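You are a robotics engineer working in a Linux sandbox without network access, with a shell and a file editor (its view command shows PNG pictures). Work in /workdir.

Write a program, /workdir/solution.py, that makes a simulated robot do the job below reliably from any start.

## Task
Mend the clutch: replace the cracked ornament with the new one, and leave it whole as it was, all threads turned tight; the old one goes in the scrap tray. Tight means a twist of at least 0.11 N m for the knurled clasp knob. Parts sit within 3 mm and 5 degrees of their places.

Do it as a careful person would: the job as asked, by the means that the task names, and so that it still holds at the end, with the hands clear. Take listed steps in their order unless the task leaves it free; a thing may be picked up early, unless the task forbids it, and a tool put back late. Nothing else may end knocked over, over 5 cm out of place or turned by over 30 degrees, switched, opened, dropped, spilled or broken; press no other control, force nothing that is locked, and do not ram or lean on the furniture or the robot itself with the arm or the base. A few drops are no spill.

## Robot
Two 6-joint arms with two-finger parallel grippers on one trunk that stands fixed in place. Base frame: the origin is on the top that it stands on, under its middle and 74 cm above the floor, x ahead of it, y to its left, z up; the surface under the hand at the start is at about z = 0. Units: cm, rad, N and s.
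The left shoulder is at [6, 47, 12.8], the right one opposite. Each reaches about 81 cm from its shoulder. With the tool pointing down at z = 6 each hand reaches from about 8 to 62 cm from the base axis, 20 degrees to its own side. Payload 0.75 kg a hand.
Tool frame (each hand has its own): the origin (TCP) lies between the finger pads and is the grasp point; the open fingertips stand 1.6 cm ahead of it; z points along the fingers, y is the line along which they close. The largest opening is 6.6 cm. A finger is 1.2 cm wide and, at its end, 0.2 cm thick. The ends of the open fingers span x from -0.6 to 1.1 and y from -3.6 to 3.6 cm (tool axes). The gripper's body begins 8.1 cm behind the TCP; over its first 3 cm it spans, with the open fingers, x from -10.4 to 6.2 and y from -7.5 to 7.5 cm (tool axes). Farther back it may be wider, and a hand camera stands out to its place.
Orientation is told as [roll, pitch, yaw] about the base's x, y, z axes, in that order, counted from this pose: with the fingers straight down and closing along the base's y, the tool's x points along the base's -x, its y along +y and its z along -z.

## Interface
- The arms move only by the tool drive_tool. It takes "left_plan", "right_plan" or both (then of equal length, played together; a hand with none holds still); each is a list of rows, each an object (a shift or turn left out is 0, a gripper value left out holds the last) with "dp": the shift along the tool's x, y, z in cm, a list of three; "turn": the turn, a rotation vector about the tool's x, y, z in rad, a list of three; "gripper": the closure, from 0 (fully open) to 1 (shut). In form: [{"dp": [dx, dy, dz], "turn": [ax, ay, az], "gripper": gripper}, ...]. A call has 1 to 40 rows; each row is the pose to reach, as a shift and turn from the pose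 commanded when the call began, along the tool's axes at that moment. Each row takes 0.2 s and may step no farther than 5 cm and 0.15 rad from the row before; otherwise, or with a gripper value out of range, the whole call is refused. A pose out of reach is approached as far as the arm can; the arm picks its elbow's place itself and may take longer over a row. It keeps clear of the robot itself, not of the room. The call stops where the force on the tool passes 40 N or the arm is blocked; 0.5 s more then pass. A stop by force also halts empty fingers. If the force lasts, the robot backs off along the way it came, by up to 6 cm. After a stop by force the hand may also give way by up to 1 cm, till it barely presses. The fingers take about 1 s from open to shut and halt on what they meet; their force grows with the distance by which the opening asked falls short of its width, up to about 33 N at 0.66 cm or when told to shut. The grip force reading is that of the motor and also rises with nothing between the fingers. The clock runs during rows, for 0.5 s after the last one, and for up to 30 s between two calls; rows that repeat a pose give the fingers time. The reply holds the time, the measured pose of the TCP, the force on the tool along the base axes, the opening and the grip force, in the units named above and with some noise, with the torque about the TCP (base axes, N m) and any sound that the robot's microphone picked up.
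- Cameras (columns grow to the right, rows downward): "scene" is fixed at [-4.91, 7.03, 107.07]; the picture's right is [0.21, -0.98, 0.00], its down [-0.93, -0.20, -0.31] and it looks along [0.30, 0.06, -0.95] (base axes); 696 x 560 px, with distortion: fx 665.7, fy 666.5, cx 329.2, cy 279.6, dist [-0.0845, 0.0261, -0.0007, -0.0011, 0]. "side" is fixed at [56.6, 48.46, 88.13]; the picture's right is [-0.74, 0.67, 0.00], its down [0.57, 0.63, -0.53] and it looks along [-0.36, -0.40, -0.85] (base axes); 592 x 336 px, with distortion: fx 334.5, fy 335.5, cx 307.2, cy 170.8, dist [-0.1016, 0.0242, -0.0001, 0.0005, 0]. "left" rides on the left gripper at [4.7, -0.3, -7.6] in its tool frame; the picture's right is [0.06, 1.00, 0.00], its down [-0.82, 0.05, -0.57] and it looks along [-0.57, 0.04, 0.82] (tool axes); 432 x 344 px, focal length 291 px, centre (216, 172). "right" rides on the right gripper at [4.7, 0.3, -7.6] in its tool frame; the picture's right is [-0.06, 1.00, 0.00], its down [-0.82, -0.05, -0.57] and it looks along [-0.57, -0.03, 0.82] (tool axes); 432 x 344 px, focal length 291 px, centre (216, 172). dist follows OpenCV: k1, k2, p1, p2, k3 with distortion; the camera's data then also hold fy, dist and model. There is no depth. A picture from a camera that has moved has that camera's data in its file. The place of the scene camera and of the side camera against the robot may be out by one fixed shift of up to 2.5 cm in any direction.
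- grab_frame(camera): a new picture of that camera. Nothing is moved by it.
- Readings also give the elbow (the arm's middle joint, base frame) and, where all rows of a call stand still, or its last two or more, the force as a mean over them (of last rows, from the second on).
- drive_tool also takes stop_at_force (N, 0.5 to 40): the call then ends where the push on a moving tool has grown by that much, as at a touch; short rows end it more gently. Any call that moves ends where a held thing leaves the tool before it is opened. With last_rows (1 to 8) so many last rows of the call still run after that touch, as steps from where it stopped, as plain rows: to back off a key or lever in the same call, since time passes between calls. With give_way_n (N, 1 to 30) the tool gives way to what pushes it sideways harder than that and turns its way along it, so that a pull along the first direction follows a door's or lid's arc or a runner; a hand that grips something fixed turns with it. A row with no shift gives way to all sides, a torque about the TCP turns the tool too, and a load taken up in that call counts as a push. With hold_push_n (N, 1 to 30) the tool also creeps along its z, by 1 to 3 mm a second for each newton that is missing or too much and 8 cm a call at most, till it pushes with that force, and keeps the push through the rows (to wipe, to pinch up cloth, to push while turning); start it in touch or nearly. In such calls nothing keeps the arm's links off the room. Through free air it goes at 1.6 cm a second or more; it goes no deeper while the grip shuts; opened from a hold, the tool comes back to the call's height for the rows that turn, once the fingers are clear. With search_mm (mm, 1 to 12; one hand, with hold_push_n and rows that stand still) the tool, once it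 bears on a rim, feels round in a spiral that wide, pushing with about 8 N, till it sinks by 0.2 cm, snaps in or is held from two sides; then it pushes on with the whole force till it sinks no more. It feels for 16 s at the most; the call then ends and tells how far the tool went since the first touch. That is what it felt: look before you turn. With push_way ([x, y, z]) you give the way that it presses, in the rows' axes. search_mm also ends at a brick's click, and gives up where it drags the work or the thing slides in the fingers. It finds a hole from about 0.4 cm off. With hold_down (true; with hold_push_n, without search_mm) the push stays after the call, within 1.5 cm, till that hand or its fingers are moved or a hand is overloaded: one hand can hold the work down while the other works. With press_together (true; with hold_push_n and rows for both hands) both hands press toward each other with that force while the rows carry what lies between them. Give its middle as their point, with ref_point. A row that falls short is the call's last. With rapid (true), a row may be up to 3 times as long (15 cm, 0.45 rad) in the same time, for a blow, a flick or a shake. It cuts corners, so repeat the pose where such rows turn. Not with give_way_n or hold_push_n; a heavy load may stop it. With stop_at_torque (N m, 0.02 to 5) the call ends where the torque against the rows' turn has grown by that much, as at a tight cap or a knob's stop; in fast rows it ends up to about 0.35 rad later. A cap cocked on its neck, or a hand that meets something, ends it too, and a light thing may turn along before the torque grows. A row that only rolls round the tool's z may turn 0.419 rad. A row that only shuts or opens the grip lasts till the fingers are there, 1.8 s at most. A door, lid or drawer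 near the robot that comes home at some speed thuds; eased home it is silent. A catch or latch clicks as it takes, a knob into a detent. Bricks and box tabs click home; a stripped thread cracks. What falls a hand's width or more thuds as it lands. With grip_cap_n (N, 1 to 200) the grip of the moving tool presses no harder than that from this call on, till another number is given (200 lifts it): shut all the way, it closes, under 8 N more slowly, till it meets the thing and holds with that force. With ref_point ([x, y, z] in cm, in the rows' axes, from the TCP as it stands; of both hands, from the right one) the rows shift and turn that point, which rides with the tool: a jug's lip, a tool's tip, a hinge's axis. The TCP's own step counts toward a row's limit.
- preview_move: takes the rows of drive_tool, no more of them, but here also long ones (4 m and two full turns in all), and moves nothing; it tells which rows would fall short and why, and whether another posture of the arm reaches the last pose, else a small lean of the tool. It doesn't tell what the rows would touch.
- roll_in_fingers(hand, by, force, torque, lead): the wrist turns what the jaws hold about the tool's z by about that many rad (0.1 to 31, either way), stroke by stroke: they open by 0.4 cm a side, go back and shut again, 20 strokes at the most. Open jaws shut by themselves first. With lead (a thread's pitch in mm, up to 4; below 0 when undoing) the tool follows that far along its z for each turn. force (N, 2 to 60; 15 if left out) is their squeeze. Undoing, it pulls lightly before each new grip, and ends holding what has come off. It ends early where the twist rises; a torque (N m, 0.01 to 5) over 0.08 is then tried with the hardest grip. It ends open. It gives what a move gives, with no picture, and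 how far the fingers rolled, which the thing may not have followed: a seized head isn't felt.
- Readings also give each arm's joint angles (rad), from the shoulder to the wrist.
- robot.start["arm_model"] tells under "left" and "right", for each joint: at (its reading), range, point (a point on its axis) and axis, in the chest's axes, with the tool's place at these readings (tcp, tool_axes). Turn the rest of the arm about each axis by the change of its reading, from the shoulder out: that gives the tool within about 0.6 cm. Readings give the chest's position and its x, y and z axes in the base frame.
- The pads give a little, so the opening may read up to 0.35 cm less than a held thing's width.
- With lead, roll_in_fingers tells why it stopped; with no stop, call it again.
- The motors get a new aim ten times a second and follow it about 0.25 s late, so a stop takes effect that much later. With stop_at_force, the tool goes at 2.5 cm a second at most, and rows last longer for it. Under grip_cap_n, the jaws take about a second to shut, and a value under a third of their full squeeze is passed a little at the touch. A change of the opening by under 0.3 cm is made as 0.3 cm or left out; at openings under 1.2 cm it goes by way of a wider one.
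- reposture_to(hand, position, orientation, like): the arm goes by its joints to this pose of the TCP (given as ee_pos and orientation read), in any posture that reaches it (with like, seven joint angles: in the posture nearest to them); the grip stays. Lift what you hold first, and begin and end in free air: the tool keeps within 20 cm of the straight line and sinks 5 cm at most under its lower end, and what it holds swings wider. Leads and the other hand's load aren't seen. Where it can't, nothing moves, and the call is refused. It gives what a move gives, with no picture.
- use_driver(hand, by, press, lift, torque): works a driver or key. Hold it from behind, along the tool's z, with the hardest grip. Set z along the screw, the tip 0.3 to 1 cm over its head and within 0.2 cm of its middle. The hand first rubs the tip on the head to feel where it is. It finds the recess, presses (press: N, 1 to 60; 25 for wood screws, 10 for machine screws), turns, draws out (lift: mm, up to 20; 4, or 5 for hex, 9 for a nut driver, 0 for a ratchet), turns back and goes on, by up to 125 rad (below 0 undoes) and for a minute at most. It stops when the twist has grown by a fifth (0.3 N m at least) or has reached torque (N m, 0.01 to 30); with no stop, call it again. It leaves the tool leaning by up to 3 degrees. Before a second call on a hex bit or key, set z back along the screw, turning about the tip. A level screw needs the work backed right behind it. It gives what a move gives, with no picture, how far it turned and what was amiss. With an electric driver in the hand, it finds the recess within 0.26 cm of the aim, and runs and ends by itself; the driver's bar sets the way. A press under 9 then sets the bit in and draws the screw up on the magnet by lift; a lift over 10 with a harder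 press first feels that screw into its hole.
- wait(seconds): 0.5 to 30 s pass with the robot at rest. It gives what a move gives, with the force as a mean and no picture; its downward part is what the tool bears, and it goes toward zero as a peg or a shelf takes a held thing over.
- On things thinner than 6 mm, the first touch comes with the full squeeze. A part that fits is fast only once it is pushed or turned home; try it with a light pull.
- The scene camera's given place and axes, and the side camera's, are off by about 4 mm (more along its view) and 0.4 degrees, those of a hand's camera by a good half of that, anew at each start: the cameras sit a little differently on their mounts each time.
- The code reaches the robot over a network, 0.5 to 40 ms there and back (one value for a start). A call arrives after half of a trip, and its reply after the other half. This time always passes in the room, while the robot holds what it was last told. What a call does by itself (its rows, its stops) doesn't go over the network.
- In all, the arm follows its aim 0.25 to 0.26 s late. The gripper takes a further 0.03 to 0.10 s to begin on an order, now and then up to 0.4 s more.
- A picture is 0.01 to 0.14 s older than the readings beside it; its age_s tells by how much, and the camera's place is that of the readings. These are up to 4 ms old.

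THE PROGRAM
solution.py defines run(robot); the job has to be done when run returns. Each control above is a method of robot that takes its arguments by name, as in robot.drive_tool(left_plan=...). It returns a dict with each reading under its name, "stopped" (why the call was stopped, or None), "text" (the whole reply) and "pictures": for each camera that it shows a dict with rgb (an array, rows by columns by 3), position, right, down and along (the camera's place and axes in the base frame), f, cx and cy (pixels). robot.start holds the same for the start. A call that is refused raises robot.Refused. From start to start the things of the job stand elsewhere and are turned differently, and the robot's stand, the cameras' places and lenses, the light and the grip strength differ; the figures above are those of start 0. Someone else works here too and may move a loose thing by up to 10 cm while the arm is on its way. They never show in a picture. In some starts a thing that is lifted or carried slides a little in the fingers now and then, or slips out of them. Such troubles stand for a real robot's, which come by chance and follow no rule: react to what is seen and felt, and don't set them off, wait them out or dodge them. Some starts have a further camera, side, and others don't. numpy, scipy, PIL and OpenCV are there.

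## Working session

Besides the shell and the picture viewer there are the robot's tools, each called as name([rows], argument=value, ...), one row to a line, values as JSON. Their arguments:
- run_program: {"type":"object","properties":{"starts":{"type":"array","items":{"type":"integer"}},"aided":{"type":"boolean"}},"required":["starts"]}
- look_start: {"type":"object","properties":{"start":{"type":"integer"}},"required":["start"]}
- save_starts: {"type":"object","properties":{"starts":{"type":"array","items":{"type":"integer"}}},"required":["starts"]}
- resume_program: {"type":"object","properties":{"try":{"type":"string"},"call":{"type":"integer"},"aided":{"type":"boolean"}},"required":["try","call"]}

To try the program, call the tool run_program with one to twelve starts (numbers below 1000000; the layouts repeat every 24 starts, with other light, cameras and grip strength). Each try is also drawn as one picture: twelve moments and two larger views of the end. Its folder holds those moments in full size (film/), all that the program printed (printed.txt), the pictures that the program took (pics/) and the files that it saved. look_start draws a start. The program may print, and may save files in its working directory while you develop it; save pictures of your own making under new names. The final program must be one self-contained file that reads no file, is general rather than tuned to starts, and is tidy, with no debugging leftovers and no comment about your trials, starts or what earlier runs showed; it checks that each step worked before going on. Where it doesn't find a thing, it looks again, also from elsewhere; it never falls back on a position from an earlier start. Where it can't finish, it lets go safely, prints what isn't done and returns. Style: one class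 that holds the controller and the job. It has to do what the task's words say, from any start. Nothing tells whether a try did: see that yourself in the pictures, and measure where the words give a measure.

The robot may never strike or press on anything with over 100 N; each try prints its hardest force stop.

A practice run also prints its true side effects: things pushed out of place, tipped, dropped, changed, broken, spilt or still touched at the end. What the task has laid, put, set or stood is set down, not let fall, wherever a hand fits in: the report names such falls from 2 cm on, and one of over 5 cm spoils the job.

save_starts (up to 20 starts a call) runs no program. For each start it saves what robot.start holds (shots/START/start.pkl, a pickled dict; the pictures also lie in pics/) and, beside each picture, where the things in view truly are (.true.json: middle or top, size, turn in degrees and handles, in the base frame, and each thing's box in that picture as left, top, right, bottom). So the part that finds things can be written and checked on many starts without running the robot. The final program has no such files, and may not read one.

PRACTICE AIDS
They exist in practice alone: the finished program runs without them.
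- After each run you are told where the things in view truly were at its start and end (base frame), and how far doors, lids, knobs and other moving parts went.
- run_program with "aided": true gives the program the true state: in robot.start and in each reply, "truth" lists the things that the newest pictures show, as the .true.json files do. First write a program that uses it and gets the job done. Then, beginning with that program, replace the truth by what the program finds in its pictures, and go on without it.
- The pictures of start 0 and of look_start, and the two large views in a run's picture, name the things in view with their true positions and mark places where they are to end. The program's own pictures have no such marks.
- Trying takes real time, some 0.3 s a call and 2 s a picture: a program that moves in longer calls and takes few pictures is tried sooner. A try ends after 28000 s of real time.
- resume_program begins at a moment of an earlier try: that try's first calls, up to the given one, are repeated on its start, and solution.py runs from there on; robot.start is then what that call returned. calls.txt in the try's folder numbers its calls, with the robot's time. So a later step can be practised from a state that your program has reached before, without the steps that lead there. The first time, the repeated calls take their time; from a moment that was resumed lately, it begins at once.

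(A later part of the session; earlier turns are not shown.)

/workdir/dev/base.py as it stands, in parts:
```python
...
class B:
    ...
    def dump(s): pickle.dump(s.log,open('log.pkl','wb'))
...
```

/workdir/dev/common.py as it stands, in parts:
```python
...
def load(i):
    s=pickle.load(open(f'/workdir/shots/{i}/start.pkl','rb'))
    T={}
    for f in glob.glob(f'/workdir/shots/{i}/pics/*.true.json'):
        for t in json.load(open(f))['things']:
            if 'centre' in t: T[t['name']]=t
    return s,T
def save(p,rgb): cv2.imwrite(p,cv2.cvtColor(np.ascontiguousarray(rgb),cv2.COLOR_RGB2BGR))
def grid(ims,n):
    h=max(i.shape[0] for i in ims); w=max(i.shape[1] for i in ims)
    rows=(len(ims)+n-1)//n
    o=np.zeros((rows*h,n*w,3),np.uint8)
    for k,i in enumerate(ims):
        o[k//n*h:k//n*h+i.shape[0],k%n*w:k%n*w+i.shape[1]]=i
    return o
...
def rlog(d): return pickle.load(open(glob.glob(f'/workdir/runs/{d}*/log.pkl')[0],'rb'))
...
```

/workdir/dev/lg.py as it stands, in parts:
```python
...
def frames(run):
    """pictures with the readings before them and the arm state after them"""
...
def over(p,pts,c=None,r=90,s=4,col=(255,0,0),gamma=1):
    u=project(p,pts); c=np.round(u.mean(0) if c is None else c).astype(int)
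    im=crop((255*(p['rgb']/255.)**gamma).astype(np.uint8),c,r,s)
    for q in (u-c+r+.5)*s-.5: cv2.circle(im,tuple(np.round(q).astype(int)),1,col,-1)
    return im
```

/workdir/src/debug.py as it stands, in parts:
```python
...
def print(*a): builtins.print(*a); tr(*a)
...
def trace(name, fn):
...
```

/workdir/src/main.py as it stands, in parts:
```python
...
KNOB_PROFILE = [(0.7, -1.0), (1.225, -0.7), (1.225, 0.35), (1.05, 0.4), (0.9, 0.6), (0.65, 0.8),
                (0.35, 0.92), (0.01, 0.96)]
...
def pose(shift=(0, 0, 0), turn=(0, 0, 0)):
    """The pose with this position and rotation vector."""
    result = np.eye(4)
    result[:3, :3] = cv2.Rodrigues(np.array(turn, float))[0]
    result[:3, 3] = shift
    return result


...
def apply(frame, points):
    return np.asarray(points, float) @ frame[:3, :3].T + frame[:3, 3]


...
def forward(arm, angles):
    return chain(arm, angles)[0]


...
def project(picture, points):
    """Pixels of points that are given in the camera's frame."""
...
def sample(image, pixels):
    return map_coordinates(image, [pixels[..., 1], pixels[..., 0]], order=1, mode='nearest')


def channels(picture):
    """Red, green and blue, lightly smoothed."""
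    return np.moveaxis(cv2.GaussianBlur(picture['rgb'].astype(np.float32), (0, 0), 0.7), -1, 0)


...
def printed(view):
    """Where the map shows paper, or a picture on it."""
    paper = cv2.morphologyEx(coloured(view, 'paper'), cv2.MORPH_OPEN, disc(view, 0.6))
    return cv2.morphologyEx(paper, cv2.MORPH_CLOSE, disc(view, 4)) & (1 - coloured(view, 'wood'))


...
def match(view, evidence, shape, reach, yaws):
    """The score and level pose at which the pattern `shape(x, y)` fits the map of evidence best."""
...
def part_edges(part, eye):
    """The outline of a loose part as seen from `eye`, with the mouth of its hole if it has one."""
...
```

View /tmp/m.png

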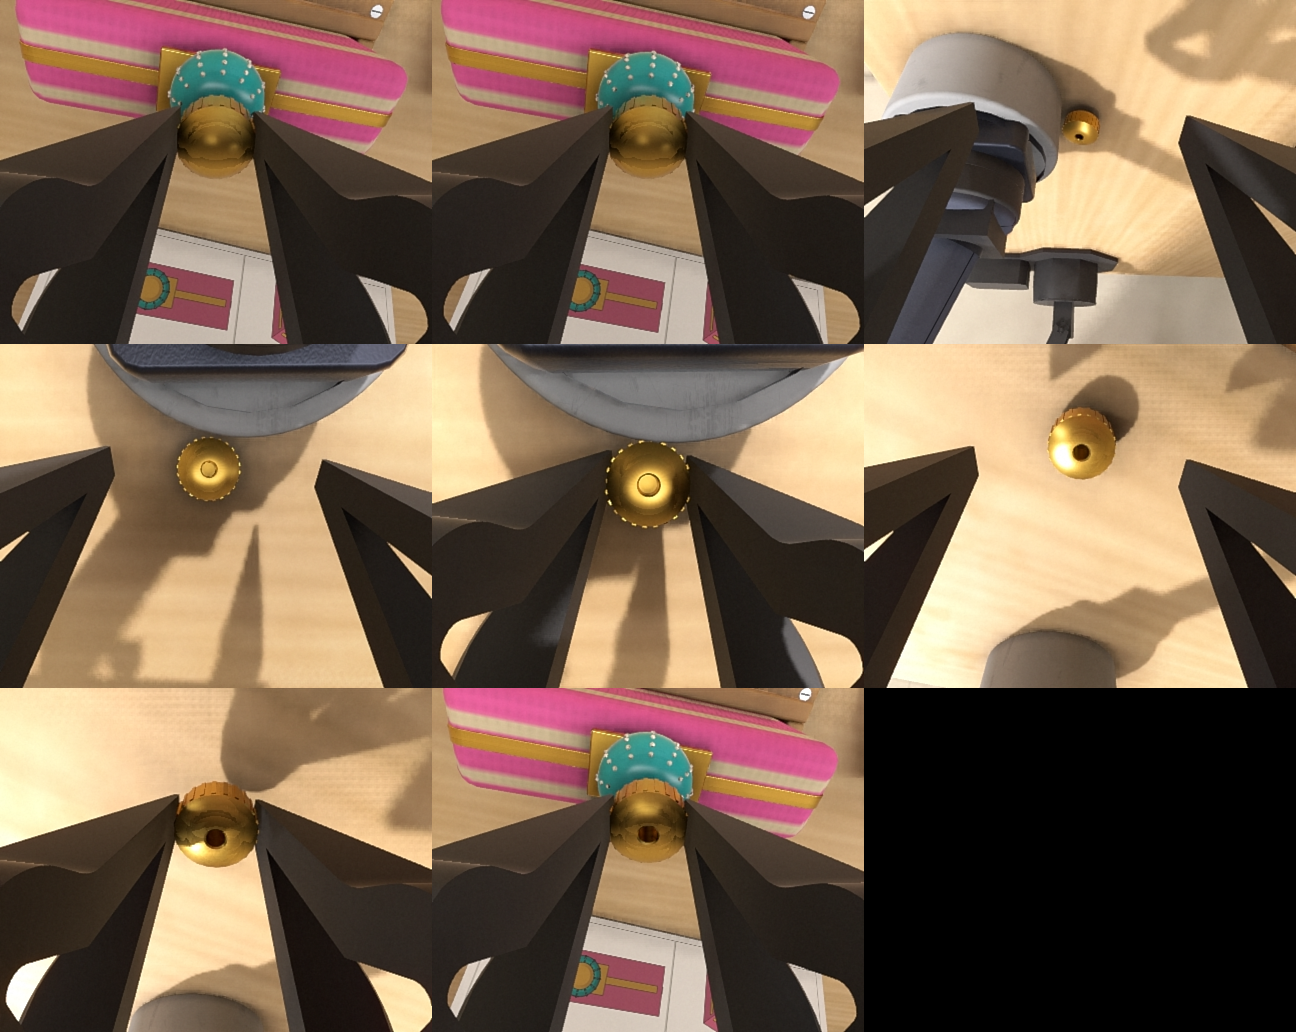

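```bash
cd /workdir; cut -c1-240 runs/017_start5/trace.txt | grep -v "centre(\|park(\|use(\|plan(\|watch_both\|regrip" | sed -n '/take_knob_off/,/scrap_old_ornament(True) -> None/p' | head -90; for r in 016_start0/printed 017_start1/trace 017_start4/trace 017_start5/trace; do echo $r; grep -B1 -A0 "watch_both" runs/$r.txt | grep watch_clutch | sed 's/.*\(\[[0-9]*-[0-9]* t[0-9]*\]\).*share \([0-9.]*\).*rel/\1 \2 rel/'; done
```

```text
  [14-112 t150] take_knob_off(False) -> None
        [114-113 t153] grip_pose(left,cracked ornament,[24.65  5.51 13.32],0) -> T[24.85  5.52 14.27]z[0. 0.]
        [114-117 t162] travel(left,T[24.85  5.52 17.27]z[0. 0.]) -> None
        [118-118 t162] watch_clutch(left) -> True hits 158 share 0.95 clutch T[24.6   5.52 12.21]z[0.6 0.2] sd [0.25 0.47 0.29]
        [119-122 t166] settle(left,T[24.81  5.53 15.36]z[0. 0.]) -> None miss [ 0.15 -0.03  0.05] [-0.18  0.02 -0.17]
        [123-123 t166] watch_clutch(left) -> True hits 132 share 0.95 clutch T[24.49  5.44 12.31]z[0.6 0.3] sd [0.25 0.46 0.28]
        [124-130 t171] slide(left,[0.20,0,0.95],T[24.5   5.44 13.31]z[0.6 0.3],0) -> True
      [113-130 t171] reach_stud(left,cracked ornament,0) -> None
      [131-131 t172] grasp(left,cracked ornament,T[24.5   5.44 13.31]z[0.6 0.3]) -> None rel [-0.    0.03  0.94] tilt 0.1 TRUE [0.  0.1 1. ] tilt 0 yaw -90.0 cl [23.9, 5.1, 8.0] 0 undone 42.0 tw -0.01 open 3.65 F [0.5, -0.7, 0.2] M [-0.15, 
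        [132-136 t176] slide(left,[ 0.18 -0.05  1.  ],T[24.49  5.44 12.31]z[0.6 0.3],1.64,0.15) -> True rel [0.06 0.02 1.74] tilt 0.3 TRUE [0.  0.1 1.8] tilt 0 yaw -90.0 cl [23.9, 5.1, 8.0] 0
          [138-137 t176] watch_held(left,..) -> True hits 39 share 0.46 held T[0.34 0.03 0.81]z[-1.   0.7] rel [-0.1   0.09  1.93] tilt 0.4 TRUE [0.  0.1 1.8] tilt 0 yaw -90.0 cl [23.9, 5.1, 8.0] 0
          [138-137 t176] watch_clutch(left,..,True) -> True hits 115 share 0.95 clutch T[24.51  5.44 12.29]z[0.6 0.3] sd [0.25 0.46 0.28] rel [-0.12  0.09  1.96] tilt 0.4 TRUE [0.  0.1 1.8] tilt 0 yaw -90.0 cl [23.9, 5.1, 8.0] 0
        [138-148 t184] slide(left,[ 0.18 -0.05  1.  ],T[24.51  5.44 12.29]z[0.6 0.3],4.60,0.15) -> True rel [-0.03  0.12  4.79] tilt 0.7 TRUE [0.1 0.1 4.6] tilt 1 yaw -90.0 cl [23.9, 5.1, 8.0] 0
      [132-148 t184] lift_off(left) -> True
    [113-148 t184] take_old_ornament_off() -> {arm=left lean=0 yaws=[0.05,-0.63]}
      [149-148 t184] grip_pose(left,cracked ornament,[24.64 33.44  1.59],0,[0.34 0.03 0.81]) -> T[24.89 33.22  2.4 ]z[ 0. -0.]
      [149-151 t190] travel(left,T[24.89 33.22  5.9 ]z[ 0. -0.]) -> None
      [152-153 t191] settle(left,T[24.89 33.22  5.9 ]z[ 0. -0.],0.40) -> None miss [-0.03 -0.03  0.03] [ 0.2   0.01 -0.39]
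    [149-153 t191] hover(left,[24.64 33.44  1.59],0) -> None
      !! 167 drive_tool stopped in row 1 (left hand): the force on the tool passed its limit at 40 N (the readings are from after the stop); the commanded pose is now the measured one []
      [155-167 t201] slide(left,[0.34 0.03 0.81],T[24.64 33.44  1.59]z[0. 0.],-1.50,0.40,0.40) -> RAISED TRUE [24.6, 32.9, 1.4] tilt 0
    [155-167 t201] put_down(left,[24.64 33.44  1.59]) -> RAISED
  [113-167 t201] scrap_old_ornament(False) -> RAISED
Could not put the cracked ornament in the tray: the left arm was stopped: stopped in row 1 (left hand): the force on the tool passed its limit at 40 N (the readings are from after the stop); the commanded pose is now the measured one.
      [168-167 t201] free_spot(left,cracked ornament,0.01) -> [37.54 14.39  1.19]
        [168-167 t201] grip_pose(left,cracked ornament,[37.54 14.39  1.19],0.01,[0.34 0.03 0.81]) -> T[37.74 14.13  2.  ]z[ 0.5 -0.5]
        [168-170 t208] travel(left,T[37.74 14.13  5.5 ]z[ 0.5 -0.5]) -> None
        [171-174 t211] settle(left,T[37.74 14.13  5.5 ]z[ 0.5 -0.5],0.40) -> None miss [-0.11 -0.16  0.19] [ 0.22 -0.33  0.04]
      [168-174 t211] hover(left,[37.54 14.39  1.19],0.01) -> None
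        [175-190 t222] slide(left,[0.34 0.03 0.81],T[37.54 14.39  1.19]z[0. 0.],-1.50,0.40,0.40) -> False TRUE [37.0, 14.1, 1.0] tilt 1
      [175-192 t225] put_down(left,[37.54 14.39  1.19]) -> None
    [168-192 t225] set_aside(left) -> None
      [194-195 t231] travel(left,T[28.   45.12 28.  ]z[ 0. -0.]) -> None
  [168-196 t232] let_go() -> None
        [197-198 t236] travel(left,T[23.28  8.15 18.48]z[ 0. -0.]) -> None
      [197-198 t236] face(left,[24.52  5.45 13.29],15,0) -> None
      [200-199 t236] watch_clutch(left,..,True) -> True hits 117 share 1.00 clutch T[24.47  5.36 12.32]z[ 0.4 -0. ] sd [0.26 0.45 0.28]
        [200-200 t239] travel(left,T[21.6   6.07 18.51]z[ 0. -0.]) -> None
      [200-200 t239] face(left,[24.48  5.36 13.32],15,0.80) -> None
      [202-201 t239] watch_clutch(left,..,True) -> True hits 142 share 0.89 clutch T[24.45  5.42 12.31]z[0.4 0.7] sd [0.25 0.46 0.28]
    [197-201 t239] height_on_stud(left,cracked ornament) -> None hits 142 share 0.89
          [202-203 t244] travel(left,T[28.   45.12 28.  ]z[ 0. -0.]) -> None
      [202-204 t244] search(tray,2.50,[23.89 33.59  0.59],..) -> T[24.55 33.45  0.4 ]z[0. 0.]
    [202-204 t244] find_tray() -> None
      [205-205 t244] search(cracked ornament,1.00,[37.4  14.45  0.7 ],..) -> [37.86 14.54  1.  ]
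    [205-205 t244] find(cracked ornament) -> None
          [207-208 t251] travel(left,T[33.88 18.36 10.69]z[ 0. -0.]) -> None
        [207-208 t251] face(left,[37.86 14.54  1.19],20) -> None
        [209-209 t251] spot(left,cracked ornament) -> True hits 70 share 0.73
        [210-209 t251] grip_pose(left,cracked ornament,[37.41 14.61  1.25],0) -> T[37.55 14.47  2.2 ]z[ 0. -0.]
        [210-212 t256] travel(left,T[37.55 14.47  5.2 ]z[ 0. -0.]) -> None
        [213-216 t258] settle(left,T[37.55 14.47  5.2 ]z[ 0. -0.],0.30) -> None miss [ 0.07  0.1  -0.19] [-0.04  0.42 -0.18]
        [217-217 t258] spot(left,cracked ornament) -> True hits 65 share 0.68
        [218-225 t265] settle(left,T[37.49 14.44  3.21]z[ 0. -0.]) -> None miss [ 0.06  0.13 -0.01] [ 0.11 -0.04 -0.14]
        [226-234 t271] slide(left,[0.20,0,0.95],T[37.36 14.59  1.26]z[0. 0.],0,0.12,0.40) -> True
        [235-235 t272] grasp(left,cracked ornament,T[37.36 14.59  1.26]z[0. 0.]) -> None TRUE [37.0, 14.1, 1.0] tilt 0 undone 42.0 tw 0.04 open 3.65 F [0.1, -1.9, 4.7] M [-0.01, -0.08, 0.04]
        [238-237 t274] watch_held(left,..) -> False hits 38 share 0.45 held T[0.2  0.06 0.85]z[-0.7  0.2] TRUE [36.5, 14.7, 2.5] tilt 2
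      [206-237 t274] pick_up(left,cracked ornament,0) -> RAISED
    [206-237 t274] fetch(cracked ornament,[24.55 33.45  1.4 ],[left,right]) -> RAISED
  [197-237 t274] scrap_old_ornament(True) -> RAISED
Could not put the cracked ornament in the tray: the cracked ornament does not sit well in the fingers.
      [238-237 t274] free_spot(left,cracked ornament,0.01) -> [37.54 14.39  1.19]
        [238-237 t274] grip_pose(left,cracked ornament,[37.54 14.39  1.19],0.01,[0.2  0.06 0.85]) -> T[37.62 14.22  2.03]z[ 0.5 -0.5]
        [238-238 t274] travel(left,T[37.62 14.22  5.53]z[ 0.5 -0.5]) -> None
        [239-240 t276] settle(left,T[37.62 14.22  5.53]z[ 0.5 -0.5],0.40) -> None miss [-0.07  0.17 -0.04] [-0.04  0.06 -0.25]
      [238-240 t276] hover(left,[37.54 14.39  1.19],0.01) -> None
        [241-256 t287] slide(left,[0.2  0.06 0.85],T[37.54 14.39  1.19]z[0. 0.],-1.50,0.40,0.40) -> False TRUE [37.4, 13.7, 1.0] tilt 0
      [241-258 t290] put_down(left,[37.54 14.39  1.19]) -> None
    [238-258 t290] set_aside(left) -> None
      [260-261 t296] travel(left,T[28.   45.12 28.  ]z[ 0. -0.]) -> None
  [238-262 t297] let_go() -> None
        [263-264 t301] travel(left,T[23.23  8.13 18.5 ]z[ 0. -0.]) -> None
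      [263-264 t301] face(left,[24.46  5.43 13.31],15,0) -> None
      [266-265 t301] watch_clutch(left,..,True) -> True hits 115 share 1.00 clutch T[24.5   5.41 12.27]z[0.3 0. ] sd [0.26 0.45 0.28]
        [266-266 t304] travel(left,T[21.63  6.12 18.47]z[ 0. -0.]) -> None
      [266-266 t304] face(left,[24.5   5.41 13.27],15,0.80) -> None
      [268-267 t304] watch_clutch(left,..,True) -> True hits 157 share 0.96 clutch T[24.52  5.51 12.23]z[0.5 0.5] sd [0.25 0.46 0.28]
    [263-267 t304] height_on_stud(left,cracked ornament) -> None hits 157 share 0.96
          [268-269 t309] travel(left,T[28.   45.12 28.  ]z[ 0. -0.]) -> None
      [268-270 t309] search(tray,2.50,[24.55 33.45  0.4 ],..) -> T[24.55 33.45  0.4 ]z[0. 0.]
    [268-270 t309] find_tray() -> None
      [271-271 t309] search(cracked ornament,1.00,[37.71 14.25  1.12],..) -> [38.2  14.15  1.  ]
    [271-271 t309] find(cracked ornament) -> None
          [273-274 t316] travel(left,T[34.22 17.98 10.69]z[ 0. -0.]) -> None
        [273-274 t316] face(left,[38.2  14.15  1.19],20) -> None
        [275-275 t316] spot(left,cracked ornament) -> True hits 74 share 0.77
        [276-275 t316] grip_pose(left,cracked ornament,[37.77 14.26  1.25],0) -> T[37.91 14.11  2.2 ]z[ 0. -0.]
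        [276-278 t320] travel(left,T[37.91 14.11  5.2 ]z[ 0. -0.]) -> None
        [279-280 t322] settle(left,T[37.91 14.11  5.2 ]z[ 0. -0.],0.30) -> None miss [ 0.1  -0.06  0.19] [-0.04 -0.25  0.07]
        [281-281 t322] spot(left,cracked ornament) -> True hits 64 share 0.67
016_start0/printed
[85-84 t117] 0.92 rel [ 0.11 -0.16  4.16] tilt 0.7 TRUE [0.1 0.  4.2] tilt 1 yaw 163.0 cl [18.9, 10.0, 8.0] 0
[136-135 t172] 0.99 rel [-0.03  0.01  1.82] tilt 0.5 TRUE [0.1 0.  1.7] tilt 1 yaw -90.0 cl [18.9, 10.1, 8.0] 0
[209-208 t253] 0.78 rel [ 0.13 -0.3   5.63] tilt 0.7 TRUE [ 0.2 -0.3  5.6] tilt 2 yaw -180.0 cl [18.9, 10.1, 8.0] 0
[212-211 t255] 0.94 rel [0.13 0.03 5.14] tilt 0.1 TRUE [0.1 0.  5.1] tilt 1 yaw -180.0 cl [18.9, 10.1, 8.0] 0
[222-221 t262] 0.87 rel [ 0.04 -0.08  3.88] tilt 0.3 TRUE [ 0.  -0.1  3.8] tilt 1 yaw -180.0 cl [18.9, 10.1, 8.0] 0
[228-227 t266] 0.88 rel [0.02 0.01 3.03] tilt 0.4 TRUE [0. 0. 3.] tilt 1 yaw -180.0 cl [18.9, 10.1, 8.0] 0
[290-289 t342] 0.96 rel [-0.35 -0.01  5.98] tilt 0.6 TRUE [-0.2  0.   5.9] tilt 1 yaw 18.0 cl [18.9, 10.1, 8.0] 0
[297-296 t347] 0.98 rel [-0.02  0.01  5.2 ] tilt 0.3 TRUE [0.1 0.  5.2] tilt 0 yaw 19.0 cl [18.9, 10.1, 8.0] 0
[306-305 t353] 0.89 rel [-0.01 -0.    4.  ] tilt 0.3 TRUE [0.1 0.  4. ] tilt 1 yaw 19.0 cl [18.9, 10.1, 8.0] 0
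[315-314 t359] 0.92 rel [-0.08 -0.01  3.44] tilt 0.9 TRUE [0.  0.  3.5] tilt 0 yaw 21.0 cl [19.0, 10.1, 8.0] 0
017_start1/trace
[78-77 t109] 0.92 rel [ 0.17 -0.01  4.14] tilt 0.7 TRUE [0.2 0.  4.2] tilt 1 yaw 162.0 cl [13.9, 5.0, 8.0] 0
[120-119 t158] 0.79 rel [-0.14  0.03  1.93] tilt 0.1 TRUE [-0.1  0.   1.8] tilt 1 yaw -90.0 cl [13.9, 5.1, 8.0] 0
[190-189 t230] 0.78 rel [0.08 0.31 3.79] tilt 2.8 TRUE [0.1 0.4 3.7] tilt 3 yaw -95.0 cl [13.9, 5.1, 8.0] 0
[194-193 t233] 0.88 rel [ 0.16 -0.18  5.24] tilt 0.3 TRUE [0.2 0.  5.2] tilt 0 yaw -120.0 cl [13.9, 5.1, 8.0] 0
[204-203 t240] 0.83 rel [-0.11 -0.01  3.77] tilt 0.1 TRUE [-0.1  0.1  3.8] tilt 1 yaw -120.0 cl [13.9, 5.1, 8.0] 0
[219-218 t251] 0.78 rel [ 0.04 -0.1   3.21] tilt 0.2 TRUE [0.1 0.  3.2] tilt 1 yaw -121.0 cl [13.9, 5.1, 8.0] 0
[259-258 t298] 0.80 rel [-0.06 -0.06  6.08] tilt 0.9 TRUE [-0.2  0.   5.9] tilt 2 yaw -78.0 cl [13.9, 5.0, 8.0] 0
[261-260 t299] 0.77 rel [ 0.11 -0.06  5.23] tilt 0.5 TRUE [-0.1  0.   5. ] tilt 2 yaw -78.0 cl [13.9, 5.0, 8.0] 0
[266-265 t302] 0.75 rel [-0.13 -0.02  4.04] tilt 0.5 TRUE [-0.3  0.   3.9] tilt 1 yaw -78.0 cl [13.9, 5.0, 8.0] 0
[281-280 t313] 0.74 rel [ 0.17 -0.03  3.63] tilt 0.4 TRUE [-0.1  0.   3.5] tilt 0 yaw -76.0 cl [13.9, 5.1, 8.0] 0
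017_start4/trace
[94-93 t130] 0.94 rel [ 0.22 -0.03  4.27] tilt 0.5 TRUE [0.2 0.  4.3] tilt 1 yaw 159.0 cl [23.9, 5.1, 8.0] 0
[143-142 t185] 0.90 rel [-0.15  0.04  1.93] tilt 0.4 TRUE [-0.1  0.   1.8] tilt 0 yaw -90.0 cl [23.9, 5.1, 8.0] 0
[208-207 t252] 0.91 rel [-0.15  0.04  4.96] tilt 0.1 TRUE [-0.1  0.1  4.9] tilt 1 yaw -120.0 cl [23.9, 5.1, 8.0] 0
[214-213 t256] 0.92 rel [ 0.08 -0.04  5.33] tilt 0.4 TRUE [0.1 0.  5.3] tilt 1 yaw -120.0 cl [23.9, 5.1, 8.0] 0
[223-222 t262] 0.85 rel [ 0.07 -0.01  4.01] tilt 0.9 TRUE [0.1 0.  3.9] tilt 1 yaw -120.0 cl [23.9, 5.1, 8.0] 0
[228-227 t265] 0.81 rel [-0.06  0.    3.29] tilt 0.7 TRUE [0.  0.  3.2] tilt 1 yaw -120.0 cl [23.9, 5.1, 8.0] 0
[273-272 t316] 0.97 rel [-0.17 -0.34  6.39] tilt 0.9 TRUE [ 0.  -0.4  6.4] tilt 1 yaw 76.0 cl [23.9, 5.1, 8.0] 0
[279-278 t320] 0.96 rel [ 0.   -0.14  5.19] tilt 0.4 TRUE [ 0.2 -0.2  5.2] tilt 2 yaw 77.0 cl [23.9, 5.1, 8.0] 0
[290-289 t327] 0.93 rel [0.07 0.01 3.92] tilt 0.8 TRUE [0.2 0.  3.9] tilt 2 yaw 77.0 cl [23.9, 5.1, 8.0] 0
[298-297 t332] 0.95 rel [-0.07  0.01  3.42] tilt 0.7 TRUE [0.  0.  3.5] tilt 0 yaw 73.0 cl [24.1, 5.1, 8.0] 0
017_start5/trace
[87-86 t121] 0.95 rel [ 0.23 -0.1   4.03] tilt 1.5 TRUE [ 0.2 -0.1  4.1] tilt 1 yaw 148.0 cl [23.9, 5.1, 8.0] 0
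[138-137 t176] 0.95 rel [-0.12  0.09  1.96] tilt 0.4 TRUE [0.  0.1 1.8] tilt 0 yaw -90.0 cl [23.9, 5.1, 8.0] 0
[347-346 t390] 0.94 rel [0.47 0.51 5.22] tilt 0.9 TRUE [0.5 0.5 5.2] tilt 1 yaw 30.0 cl [23.9, 5.1, 8.0] 0
[351-350 t393] 0.87 rel [-0.11  0.09  5.17] tilt 0.3 TRUE [-0.1  0.   5.1] tilt 2 yaw 30.0 cl [23.9, 5.1, 8.0] 0
[358-357 t398] 0.83 rel [0.07 0.03 4.1 ] tilt 0.3 TRUE [0.1 0.  4.1] tilt 2 yaw 30.0 cl [23.9, 5.1, 8.0] 0
[364-363 t401] 0.83 rel [0.04 0.04 3.21] tilt 0.6 TRUE [0.1 0.  3.2] tilt 2 yaw 30.0 cl [23.9, 5.1, 8.0] 0
[423-422 t474] 0.95 rel [-0.13 -0.12  5.71] tilt 0.4 TRUE [ 0.  -0.2  5.7] tilt 1 yaw -36.0 cl [23.9, 5.1, 8.0] 0
[430-429 t479] 0.91 rel [0.   0.08 5.3 ] tilt 0.2 TRUE [0.1 0.  5.4] tilt 1 yaw -35.0 cl [23.9, 5.1, 8.0] 0
[439-438 t484] 0.96 rel [0.02 0.03 4.05] tilt 0.5 TRUE [0.1 0.  4.1] tilt 1 yaw -35.0 cl [23.9, 5.1, 8.0] 0
[450-449 t492] 0.90 rel [-0.03  0.03  3.33] tilt 1.0 TRUE [0.  0.  3.5] tilt 0 yaw -24.0 cl [24.0, 5.1, 8.0] 0
```

View /workdir/runs/017_start5/film.png

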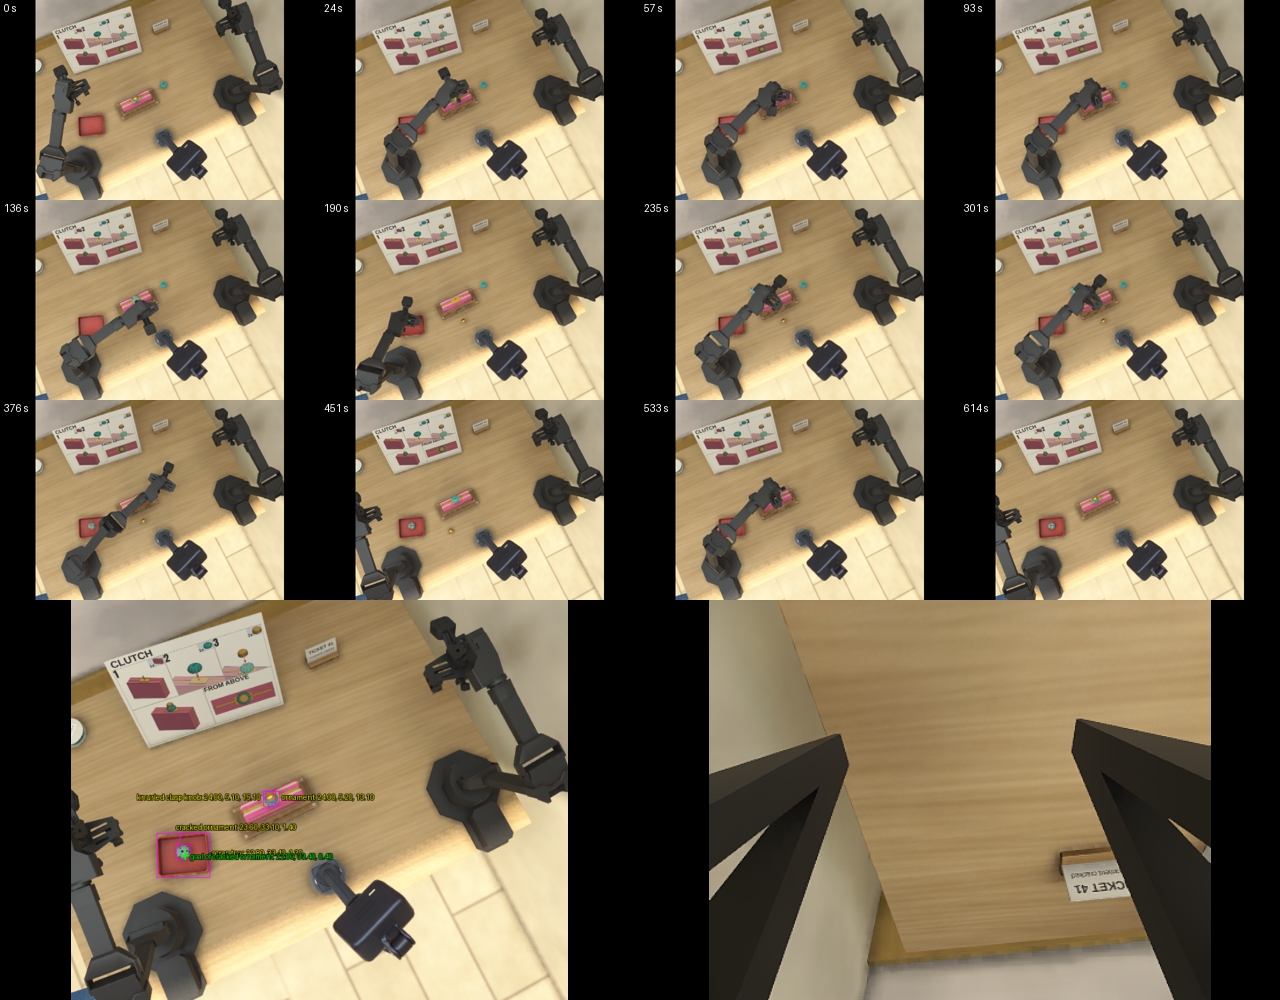

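```bash
cd /workdir/dev && cat > k2.py <<'E'
from lg import *
ims=[]
for run,n,h in (('016',21,3.0),('017_start4',None,3.0),('017_start1',None,3.0),('016',314,3.5),('017_start4',297,3.5),('017_start1',280,3.5),('016',385,3.0),('017_start5',449,3.5)):
    st,F=frames(run)
    f=[f for f in F if f.n==n][0] if n else [f for f in F if f.cam=='left'][5]
    arm=f.after or f.before
    if n==385: arm=pickle.load(open('/workdir/runs/016_start0/job.pkl','rb'))['arms'][0]
    q=np.array(f.read[arm.name+'_joint angles'])[arm.joints]; cam=forward(arm,q+arm.offsets)@arm.mount
    fr=inv(cam)@arm.clutch@pose((0,0,h)); eye=inv(fr)[:3,3]
    part=SimpleNamespace(profile=KNOB_PROFILE,hole=0)
    pts=part_edges(part,eye)[:,0]
    print(run,f.n,eye,np.degrees(np.arctan2(norm(eye[:2]),eye[2])))
    ims.append(over(f.p,apply(fr,pts),r=56,s=4,col=(0,0,255),gamma=0.7))
save('/tmp/m.png',grid(ims,4))
L=[x for x in rlog('017_start5') if x[0]!='state']
for n in range(153,169):
    r=L[n][2]
    if 'left_ee_pos' in r: print(n,np.round(L[n][1]['left_plan'][-1].get('dp',0),2),r['left_ee_pos'],r['left_contact_force'],r['left_joint angles'])
E
python3 k2.py
```

```text
016 21 [-0.076 -4.477  9.516] 25.19732935156369
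017_start4 25 [ 0.55  -4.874 10.049] 26.01733686067551
017_start1 20 [-0.011  4.343  9.388] 24.826273591978325
016 314 [-0.175 -4.527  8.531] 27.96821677422178
017_start4 297 [ 0.523 -4.937  8.933] 29.062426738541394
017_start1 280 [-0.036  5.085  8.203] 31.797118295046086
016 385 [-7.252 -2.889 13.618] 29.8242447517523
017_start5 449 [ 0.359 -4.392  8.304] 27.95242473203702
153 [0.85 0.15 0.87] [24.48, 32.77, 6.13] [-0.1, -1.8, 2.5] [0.625, -0.232, 0.0, 2.417, 0.047, 0.963, -0.059]
155 [-0.01  0.08  0.4 ] [24.5, 32.81, 5.61] [0.2, -1.3, 3.2] [0.621, -0.216, 0.0, 2.423, 0.047, 0.946, -0.061]
156 [-0.02 -0.02  0.4 ] [24.54, 32.81, 5.27] [0.5, -0.8, 3.5] [0.621, -0.208, 0.0, 2.428, 0.047, 0.932, -0.061]
157 [ 0.01 -0.04  0.4 ] [24.49, 32.84, 4.86] [0.5, -1.4, 1.9] [0.621, -0.199, 0.0, 2.436, 0.047, 0.915, -0.063]
158 [-0.03 -0.04  0.4 ] [24.53, 32.82, 4.44] [1.0, -1.5, 2.9] [0.621, -0.185, 0.0, 2.442, 0.047, 0.897, -0.063]
159 [-0.02 -0.04  0.4 ] [24.59, 32.78, 4.08] [0.3, -0.9, 3.0] [0.621, -0.176, 0.0, 2.449, 0.047, 0.876, -0.063]
160 [ 0.03 -0.05  0.4 ] [24.58, 32.81, 3.67] [0.6, -0.1, 2.1] [0.621, -0.168, 0.0, 2.456, 0.047, 0.859, -0.063]
161 [ 0.03 -0.05  0.4 ] [24.47, 32.79, 3.27] [1.5, 0.6, 2.2] [0.627, -0.155, 0.0, 2.463, 0.047, 0.846, -0.065]
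162 [-0.09  0.09  0.4 ] [24.54, 32.68, 2.85] [0.7, -0.6, 3.0] [0.627, -0.138, 0.0, 2.463, 0.047, 0.829, -0.068]
163 [0.04 0.13 0.39] [24.57, 32.7, 2.61] [0.9, -1.6, 12.0] [0.628, -0.133, 0.0, 2.468, 0.047, 0.815, -0.068]
164 [0.07 0.1  0.39] [24.62, 32.66, 2.56] [-4.4, 1.8, 23.9] [0.627, -0.133, 0.0, 2.468, 0.047, 0.81, -0.068]
165 [0.   0.02 0.4 ] [24.74, 32.58, 2.31] [-3.2, 2.1, 23.9] [0.627, -0.124, 0.0, 2.471, 0.049, 0.792, -0.068]
166 [0.27 0.09 0.39] [24.77, 32.55, 2.09] [-6.2, 0.2, 29.4] [0.627, -0.115, 0.0, 2.473, 0.049, 0.784, -0.063]
167 [0.25 0.14 0.39] [24.77, 32.55, 2.1] [-0.4, 0.4, 5.1] [0.627, -0.117, 0.0, 2.473, 0.047, 0.784, -0.061]
168 [  0.15  -0.7  -18.43] [24.35, 32.77, 19.94] [-1.1, -1.5, -5.0] [0.621, -0.393, 0.0, 2.061, 0.045, 1.506, -0.065]
```

View /tmp/m.png

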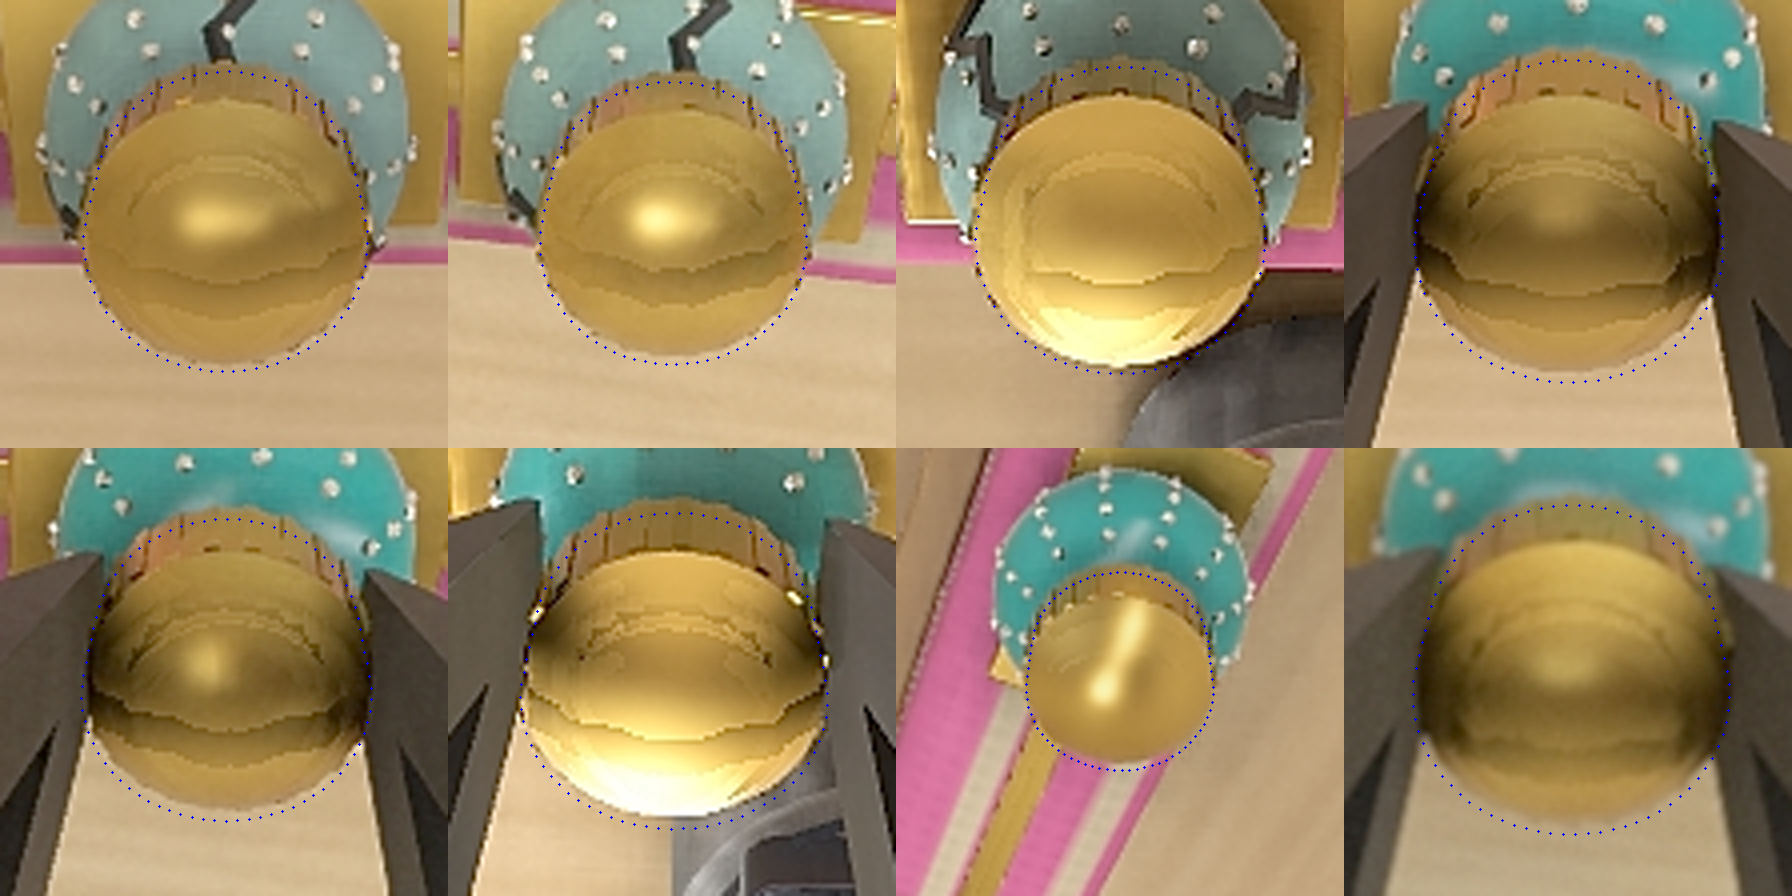

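```bash
cd /workdir/dev && cat > k3.py <<'E'
from lg import *
from scipy.optimize import least_squares
D=[]
for run in ('016','017_start1','017_start2','017_start3','017_start4','017_start5','017_start6','011'):
    st,F=frames(run)
    for f in F:
        if f.cam not in ('left','right') or f.after is None or f.after.clutch is None or f.n<12: continue
        k=f.T.get('knurled clasp knob'); c=f.T.get('box clutch')
        if not k or not c: continue
        rel=np.array(k['centre'])-c['centre']-(0,0,4.1)
        if norm(rel[:2])>0.11 or k['tilt']>1 or c['tilt']>0: continue
        h=3.0 if abs(rel[2]-3)<0.06 else 3.5 if abs(rel[2]-3.5)<0.06 else None
        if h is None: continue
        arm=f.after
        q=np.array(f.read[arm.name+'_joint angles'])[arm.joints]; cam=forward(arm,q+arm.offsets)@arm.mount
        fr=inv(cam)@arm.clutch@pose((0,0,h))
        D.append((run,f.n,f.p,fr,arm,h,f.read[arm.name+'_opening']))
pickle.dump(D,open('K.pkl','wb'))
def profile(x):
    R,zb,zt,a,zc,b=x
    t=np.linspace(0,np.pi/2,14)
    return [(R,zb),(R,zt)]+list(zip(np.maximum(a*np.cos(t),.01),zc+b*np.sin(t)))
def meas(x,w):
    out=[]
    for run,n,p,fr,arm,h,op in D:
        r,g,b=channels(p); im=40*(r-b)/(r+b+30)
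        eye=inv(fr)[:3,3]; P,A,I=part_edges(SimpleNamespace(profile=profile(x),hole=0),eye).transpose(1,0,2)
        u,ah,ins=(project(p,apply(fr,P+1e-3*w_)) for w_ in (0,A,I))
        nn=(ah-u)[:,::-1]*(1,-1); nn*=(np.sign(((ins-u)*nn).sum(1))/norm(nn,axis=1))[:,None]
        o=np.arange(-w,w+.01,.1); pr=sample(im,u[:,None]+o[:,None]*nn[:,None]); sl=pr[:,10:]-pr[:,:-10]
        k=sl.argmax(1); ok=(sl.max(1)>1.5)&(k>0)&(k<sl.shape[1]-1)
        if op<3: ok&=abs(apply(arm.mount@fr,P)[:,1])<op/2-0.25
        out.append((u+o[k+5][:,None]*nn)[ok])
    return out
def res(x,U,split=False):
    out=[]
    for (run,n,p,fr,arm,h,op),u in zip(D,U):
        ang=np.linspace(0,2*np.pi,180,endpoint=False)
        P=np.concatenate([np.c_[r*np.cos(ang),r*np.sin(ang),z+0*ang] for r,z in profile(x)]); v=project(p,apply(fr,P))
        from scipy.spatial import ConvexHull
        E=ConvexHull(v).equations; out.append((u@E[:,:2].T+E[:,2]).max(1))
    return out if split else np.concatenate(out)
x=np.array([1.225,-0.8,0.2,1.2,0.1,0.85]); print(len(D))
for w in (4,3,2.5):
    U=meas(x,w); x0=x.copy()
    s=least_squares(lambda x:np.r_[res(x,U),(x-x0)*3],x,loss='cauchy',f_scale=0.5,diff_step=1e-3); x=s.x; print(x,np.median(abs(s.fun)))
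for d,r in zip(D,res(x,U,1)):
    eye=inv(d[3])[:3,3]; print(d[0],d[1],d[5],round(norm(eye),1),round(np.degrees(np.arctan2(norm(eye[:2]),eye[2]))),len(r),np.percentile(r,[10,50,90]).round(2))
E
python3 k3.py
cat > f1.py <<'E'
from lg import *
import re
for run in sys.argv[1:]:
    L=[x for x in rlog(run) if x[0]!='state']; d=glob.glob(f'/workdir/runs/{run}*')[0]
    for l in open(d+('/trace.txt' if glob.glob(d+'/trace.txt') else '/printed.txt')):
        m=re.match(r'\s*\[(\d+)-(\d+) t\d+\] slide\((\w+),.*\) -> (\w+)',l)
        if m and int(m[2])-int(m[1])>2:
            n=m[3]; R=[L[i][2] for i in range(int(m[1])-1,int(m[2])+1) if n+'_ee_pos' in L[i][2]]
            z=np.array([r[n+'_ee_pos'][2] for r in R]); f=[round(r[n+'_contact_force'][2]) for r in R]
            print(run,m[1],m[4],'z %.1f'%z[0],'r %.0f'%norm(np.array(R[0][n+'_ee_pos'][:2])-np.array(L[0][2]['arm_model'][n]['point'][0][:2])),' '.join(f'{round(10*a)}:{b}' for a,b in zip(np.diff(z),f[1:])))
E
python3 f1.py 016 017_start1 017_start3 017_start4 017_start5 | grep -v "True" 
```

```text
36
[ 1.254 -0.877  0.109  1.287 -0.091  0.718] 0.5040944837646713
[ 1.257 -0.867  0.102  1.287 -0.075  0.678] 0.4943527582624263
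[ 1.258 -0.865  0.1    1.288 -0.075  0.647] 0.4944351486113341
016 13 3.0 15.9 36 76 [-1.44  0.1   1.  ]
016 17 3.0 12.4 20 79 [-0.71  0.2   0.92]
016 21 3.0 10.5 25 79 [-0.42  0.38  1.14]
016 314 3.5 9.7 28 39 [-0.61  0.4   1.15]
017_start1 13 3.0 16.3 36 62 [-1.29 -0.39  0.5 ]
017_start1 17 3.0 12.5 21 67 [-1.11 -0.02  0.9 ]
017_start1 20 3.0 10.3 25 61 [-0.92  0.06  1.18]
017_start1 280 3.5 9.7 32 22 [0.61 1.05 1.5 ]
017_start2 13 3.0 16.7 36 80 [-0.6   0.    0.71]
017_start2 17 3.0 12.4 23 78 [-0.68  0.2   1.11]
017_start2 20 3.0 10.5 26 76 [-0.52  0.29  1.2 ]
017_start2 44 3.0 13.1 21 70 [-1.61 -0.41  1.  ]
017_start2 54 3.0 10.5 29 70 [-1.41 -0.2   1.19]
017_start2 74 3.0 12.6 22 70 [-1.5  -0.51  1.1 ]
017_start2 84 3.0 10.7 28 73 [-1.51 -0.21  1.46]
017_start2 122 3.0 9.3 26 78 [-0.55  0.    1.01]
017_start2 139 3.0 10.7 23 79 [-0.53  0.2   0.97]
017_start3 13 3.0 15.9 37 76 [-0.6  -0.19  0.4 ]
017_start3 17 3.0 11.6 21 76 [-0.67  0.18  0.69]
017_start3 27 3.0 10.2 26 77 [-0.83  0.2   1.1 ]
017_start3 576 3.5 8.8 29 34 [-1.49 -0.01  1.49]
017_start4 13 3.0 16.1 36 76 [-0.55  0.11  0.81]
017_start4 18 3.0 13.0 22 80 [-0.61 -0.01  0.69]
017_start4 25 3.0 11.2 26 80 [-0.51  0.09  0.82]
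017_start4 297 3.5 10.2 29 37 [-0.34  0.2   0.95]
017_start5 13 3.0 16.0 36 76 [-0.75 -0.2   0.31]
017_start5 17 3.0 12.6 21 79 [-0.81 -0.22  0.36]
017_start5 20 3.0 10.7 25 80 [-0.7 -0.1  0.5]
017_start5 449 3.5 9.4 28 37 [-1.03 -0.31  0.44]
017_start6 13 3.0 15.9 36 74 [-0.89 -0.44  0.11]
017_start6 18 3.0 12.8 22 80 [-1.03 -0.21  0.39]
017_start6 27 3.0 10.9 26 80 [-0.74 -0.13  0.38]
011 12 3.0 15.8 34 80 [-0.4   0.09  0.49]
011 14 3.0 15.9 36 77 [-1.6   0.01  1.23]
011 18 3.0 12.6 22 68 [-1.63  0.13  1.59]
011 21 3.0 10.5 26 57 [-1.42  0.31  1.59]
016 94 False z 5.7 r 37 -3:2 -4:2 -3:2 -4:2 -5:2 -4:1 -5:2 -4:3 -3:3 -1:11 0:21 0:4
016 158 False z 5.4 r 32 -5:2 -4:2 -3:2 -5:2 -4:2 -4:2 -3:2 -3:8 0:18 0:25 0:10
016 228 False z 15.7 r 40 -3:2 -3:2 -2:2 -3:2 -3:2 -2:2 -1:9 0:15 0:17 0:3
016 306 False z 17.0 r 40 -2:2 -2:4 0:5 0:7 0:8 0:10 0:-2
016 315 False z 16.6 r 40 0:9 0:13 0:15 0:17 0:22 1:-2
017_start1 85 False z 6.0 r 35 -3:2 -4:3 -4:2 -4:2 -4:3 -4:2 -5:3 -4:3 -2:8 0:17 -2:20 0:4
017_start1 138 False z 5.8 r 27 -4:2 -4:2 -4:3 -4:3 -4:2 -4:3 -4:3 -4:3 -1:15 -1:24 0:5
017_start1 219 False z 16.3 r 53 -5:2 -2:3 -5:1 -4:2 -2:2 -3:2 0:4 0:5 1:-3
017_start1 270 False z 17.2 r 43 -1:2 -1:3 0:2 0:7 0:7 0:7 0:9 0:11 0:13 0:0
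017_start1 281 False z 16.9 r 43 0:11 0:15 0:15 0:18 0:19 1:3
017_start3 104 False z 5.3 r 43 -5:2 -4:1 -3:2 -4:2 -4:1 -4:2 -5:1 -4:1 -2:8 0:15 0:5
017_start3 162 False z 5.3 r 25 -4:2 -4:3 -4:2 -5:2 -4:3 -4:2 -4:2 -1:14 -1:22 0:2
017_start3 226 False z 16.0 r 48 -2:2 -5:1 -1:2 -2:2 -5:2 -1:2 -2:2 -1:4 0:9 0:10 1:-4
017_start3 281 False z 17.0 r 48 0:4 0:4 0:6 0:-1
017_start3 287 False z 17.0 r 48 0:2 0:1 0:8 0:8 0:12 2:-3
017_start3 337 False z 5.5 r 44 -5:2 -3:2 -4:2 -4:3 -5:2 -4:2 -4:2 -3:6 0:12 0:14 0:5
017_start3 391 False z 17.3 r 48 0:5 0:10 0:12 0:13 0:8 0:7 0:14 0:15 0:15 -1:17 0:6
017_start3 425 False z 17.2 r 48 0:8 0:8 0:10 0:12 0:8 0:9 0:15 0:16 0:17 0:-3
017_start3 452 False z 17.2 r 48 0:9 0:11 0:8 0:14 0:11 0:15 0:13 0:15 -1:-2
017_start3 478 False z 17.2 r 48 0:9 0:10 0:11 0:12 0:14 0:15 0:12 0:15 0:-1
017_start3 498 False z 5.2 r 43 -2:2 -5:2 -4:2 -4:2 -5:3 -4:3 -3:2 -2:9 0:12 0:5
017_start3 570 False z 16.8 r 48 -1:2 -3:3 0:5 0:5 0:9 0:-4
017_start3 577 False z 16.4 r 48 0:6 0:11 0:12 0:14 0:17 0:-5
017_start4 104 False z 5.1 r 40 -4:2 -5:2 -3:1 -3:2 -4:3 -4:2 -4:2 -4:2 -3:7 0:15 0:18 0:5
017_start4 159 False z 5.3 r 35 -5:3 -3:4 -4:3 -4:3 -4:2 -4:2 -3:6 0:14 0:21 0:4
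017_start4 228 False z 16.0 r 45 -3:2 -4:3 -3:1 -2:4 -4:3 -3:3 -1:5 0:9 0:13 0:2
017_start4 290 False z 16.8 r 46 -2:2 -1:6 0:8 0:9 -1:10 0:-1
017_start4 298 False z 16.4 r 46 0:10 0:14 0:16 0:16 0:19 0:-2
017_start5 99 False z 6.0 r 42 -4:2 -4:3 -4:2 -4:2 -4:2 -5:3 -3:2 -4:2 -3:7 0:14 -1:15 0:4
017_start5 155 RAISED z 5.6 r 23 -3:4 -4:2 -4:3 -4:3 -4:2 -4:2 -4:3 -2:12 0:24 -2:24 -2:29 0:5
017_start5 175 False z 6.0 r 46 -1:-1 0:1 -2:2 -3:2 -3:3 -4:3 -4:3 -4:4 -4:3 -4:4 -4:2 -4:3 -5:4 0:13 0:16 0:6
017_start5 241 False z 5.8 r 45 1:-2 0:-1 0:1 -2:2 -3:2 -4:2 -4:3 -5:2 -4:2 -4:3 -4:2 -4:3 -3:4 0:10 0:15 0:5
017_start5 295 False z 5.8 r 23 -4:3 -4:2 -4:2 -4:3 -4:3 -4:3 -3:4 -3:13 0:21 -3:22 -2:23 -1:32 0:12
017_start5 364 False z 16.1 r 45 -3:2 -3:2 -3:3 -3:3 -5:3 -2:5 -1:10 0:12 0:15 0:2
017_start5 439 False z 17.2 r 45 -2:2 -1:2 -2:3 -1:4 0:4 0:7 0:8 0:8 0:-3
017_start5 450 False z 16.6 r 45 0:5 0:10 0:12 0:14 0:16 1:-4
```

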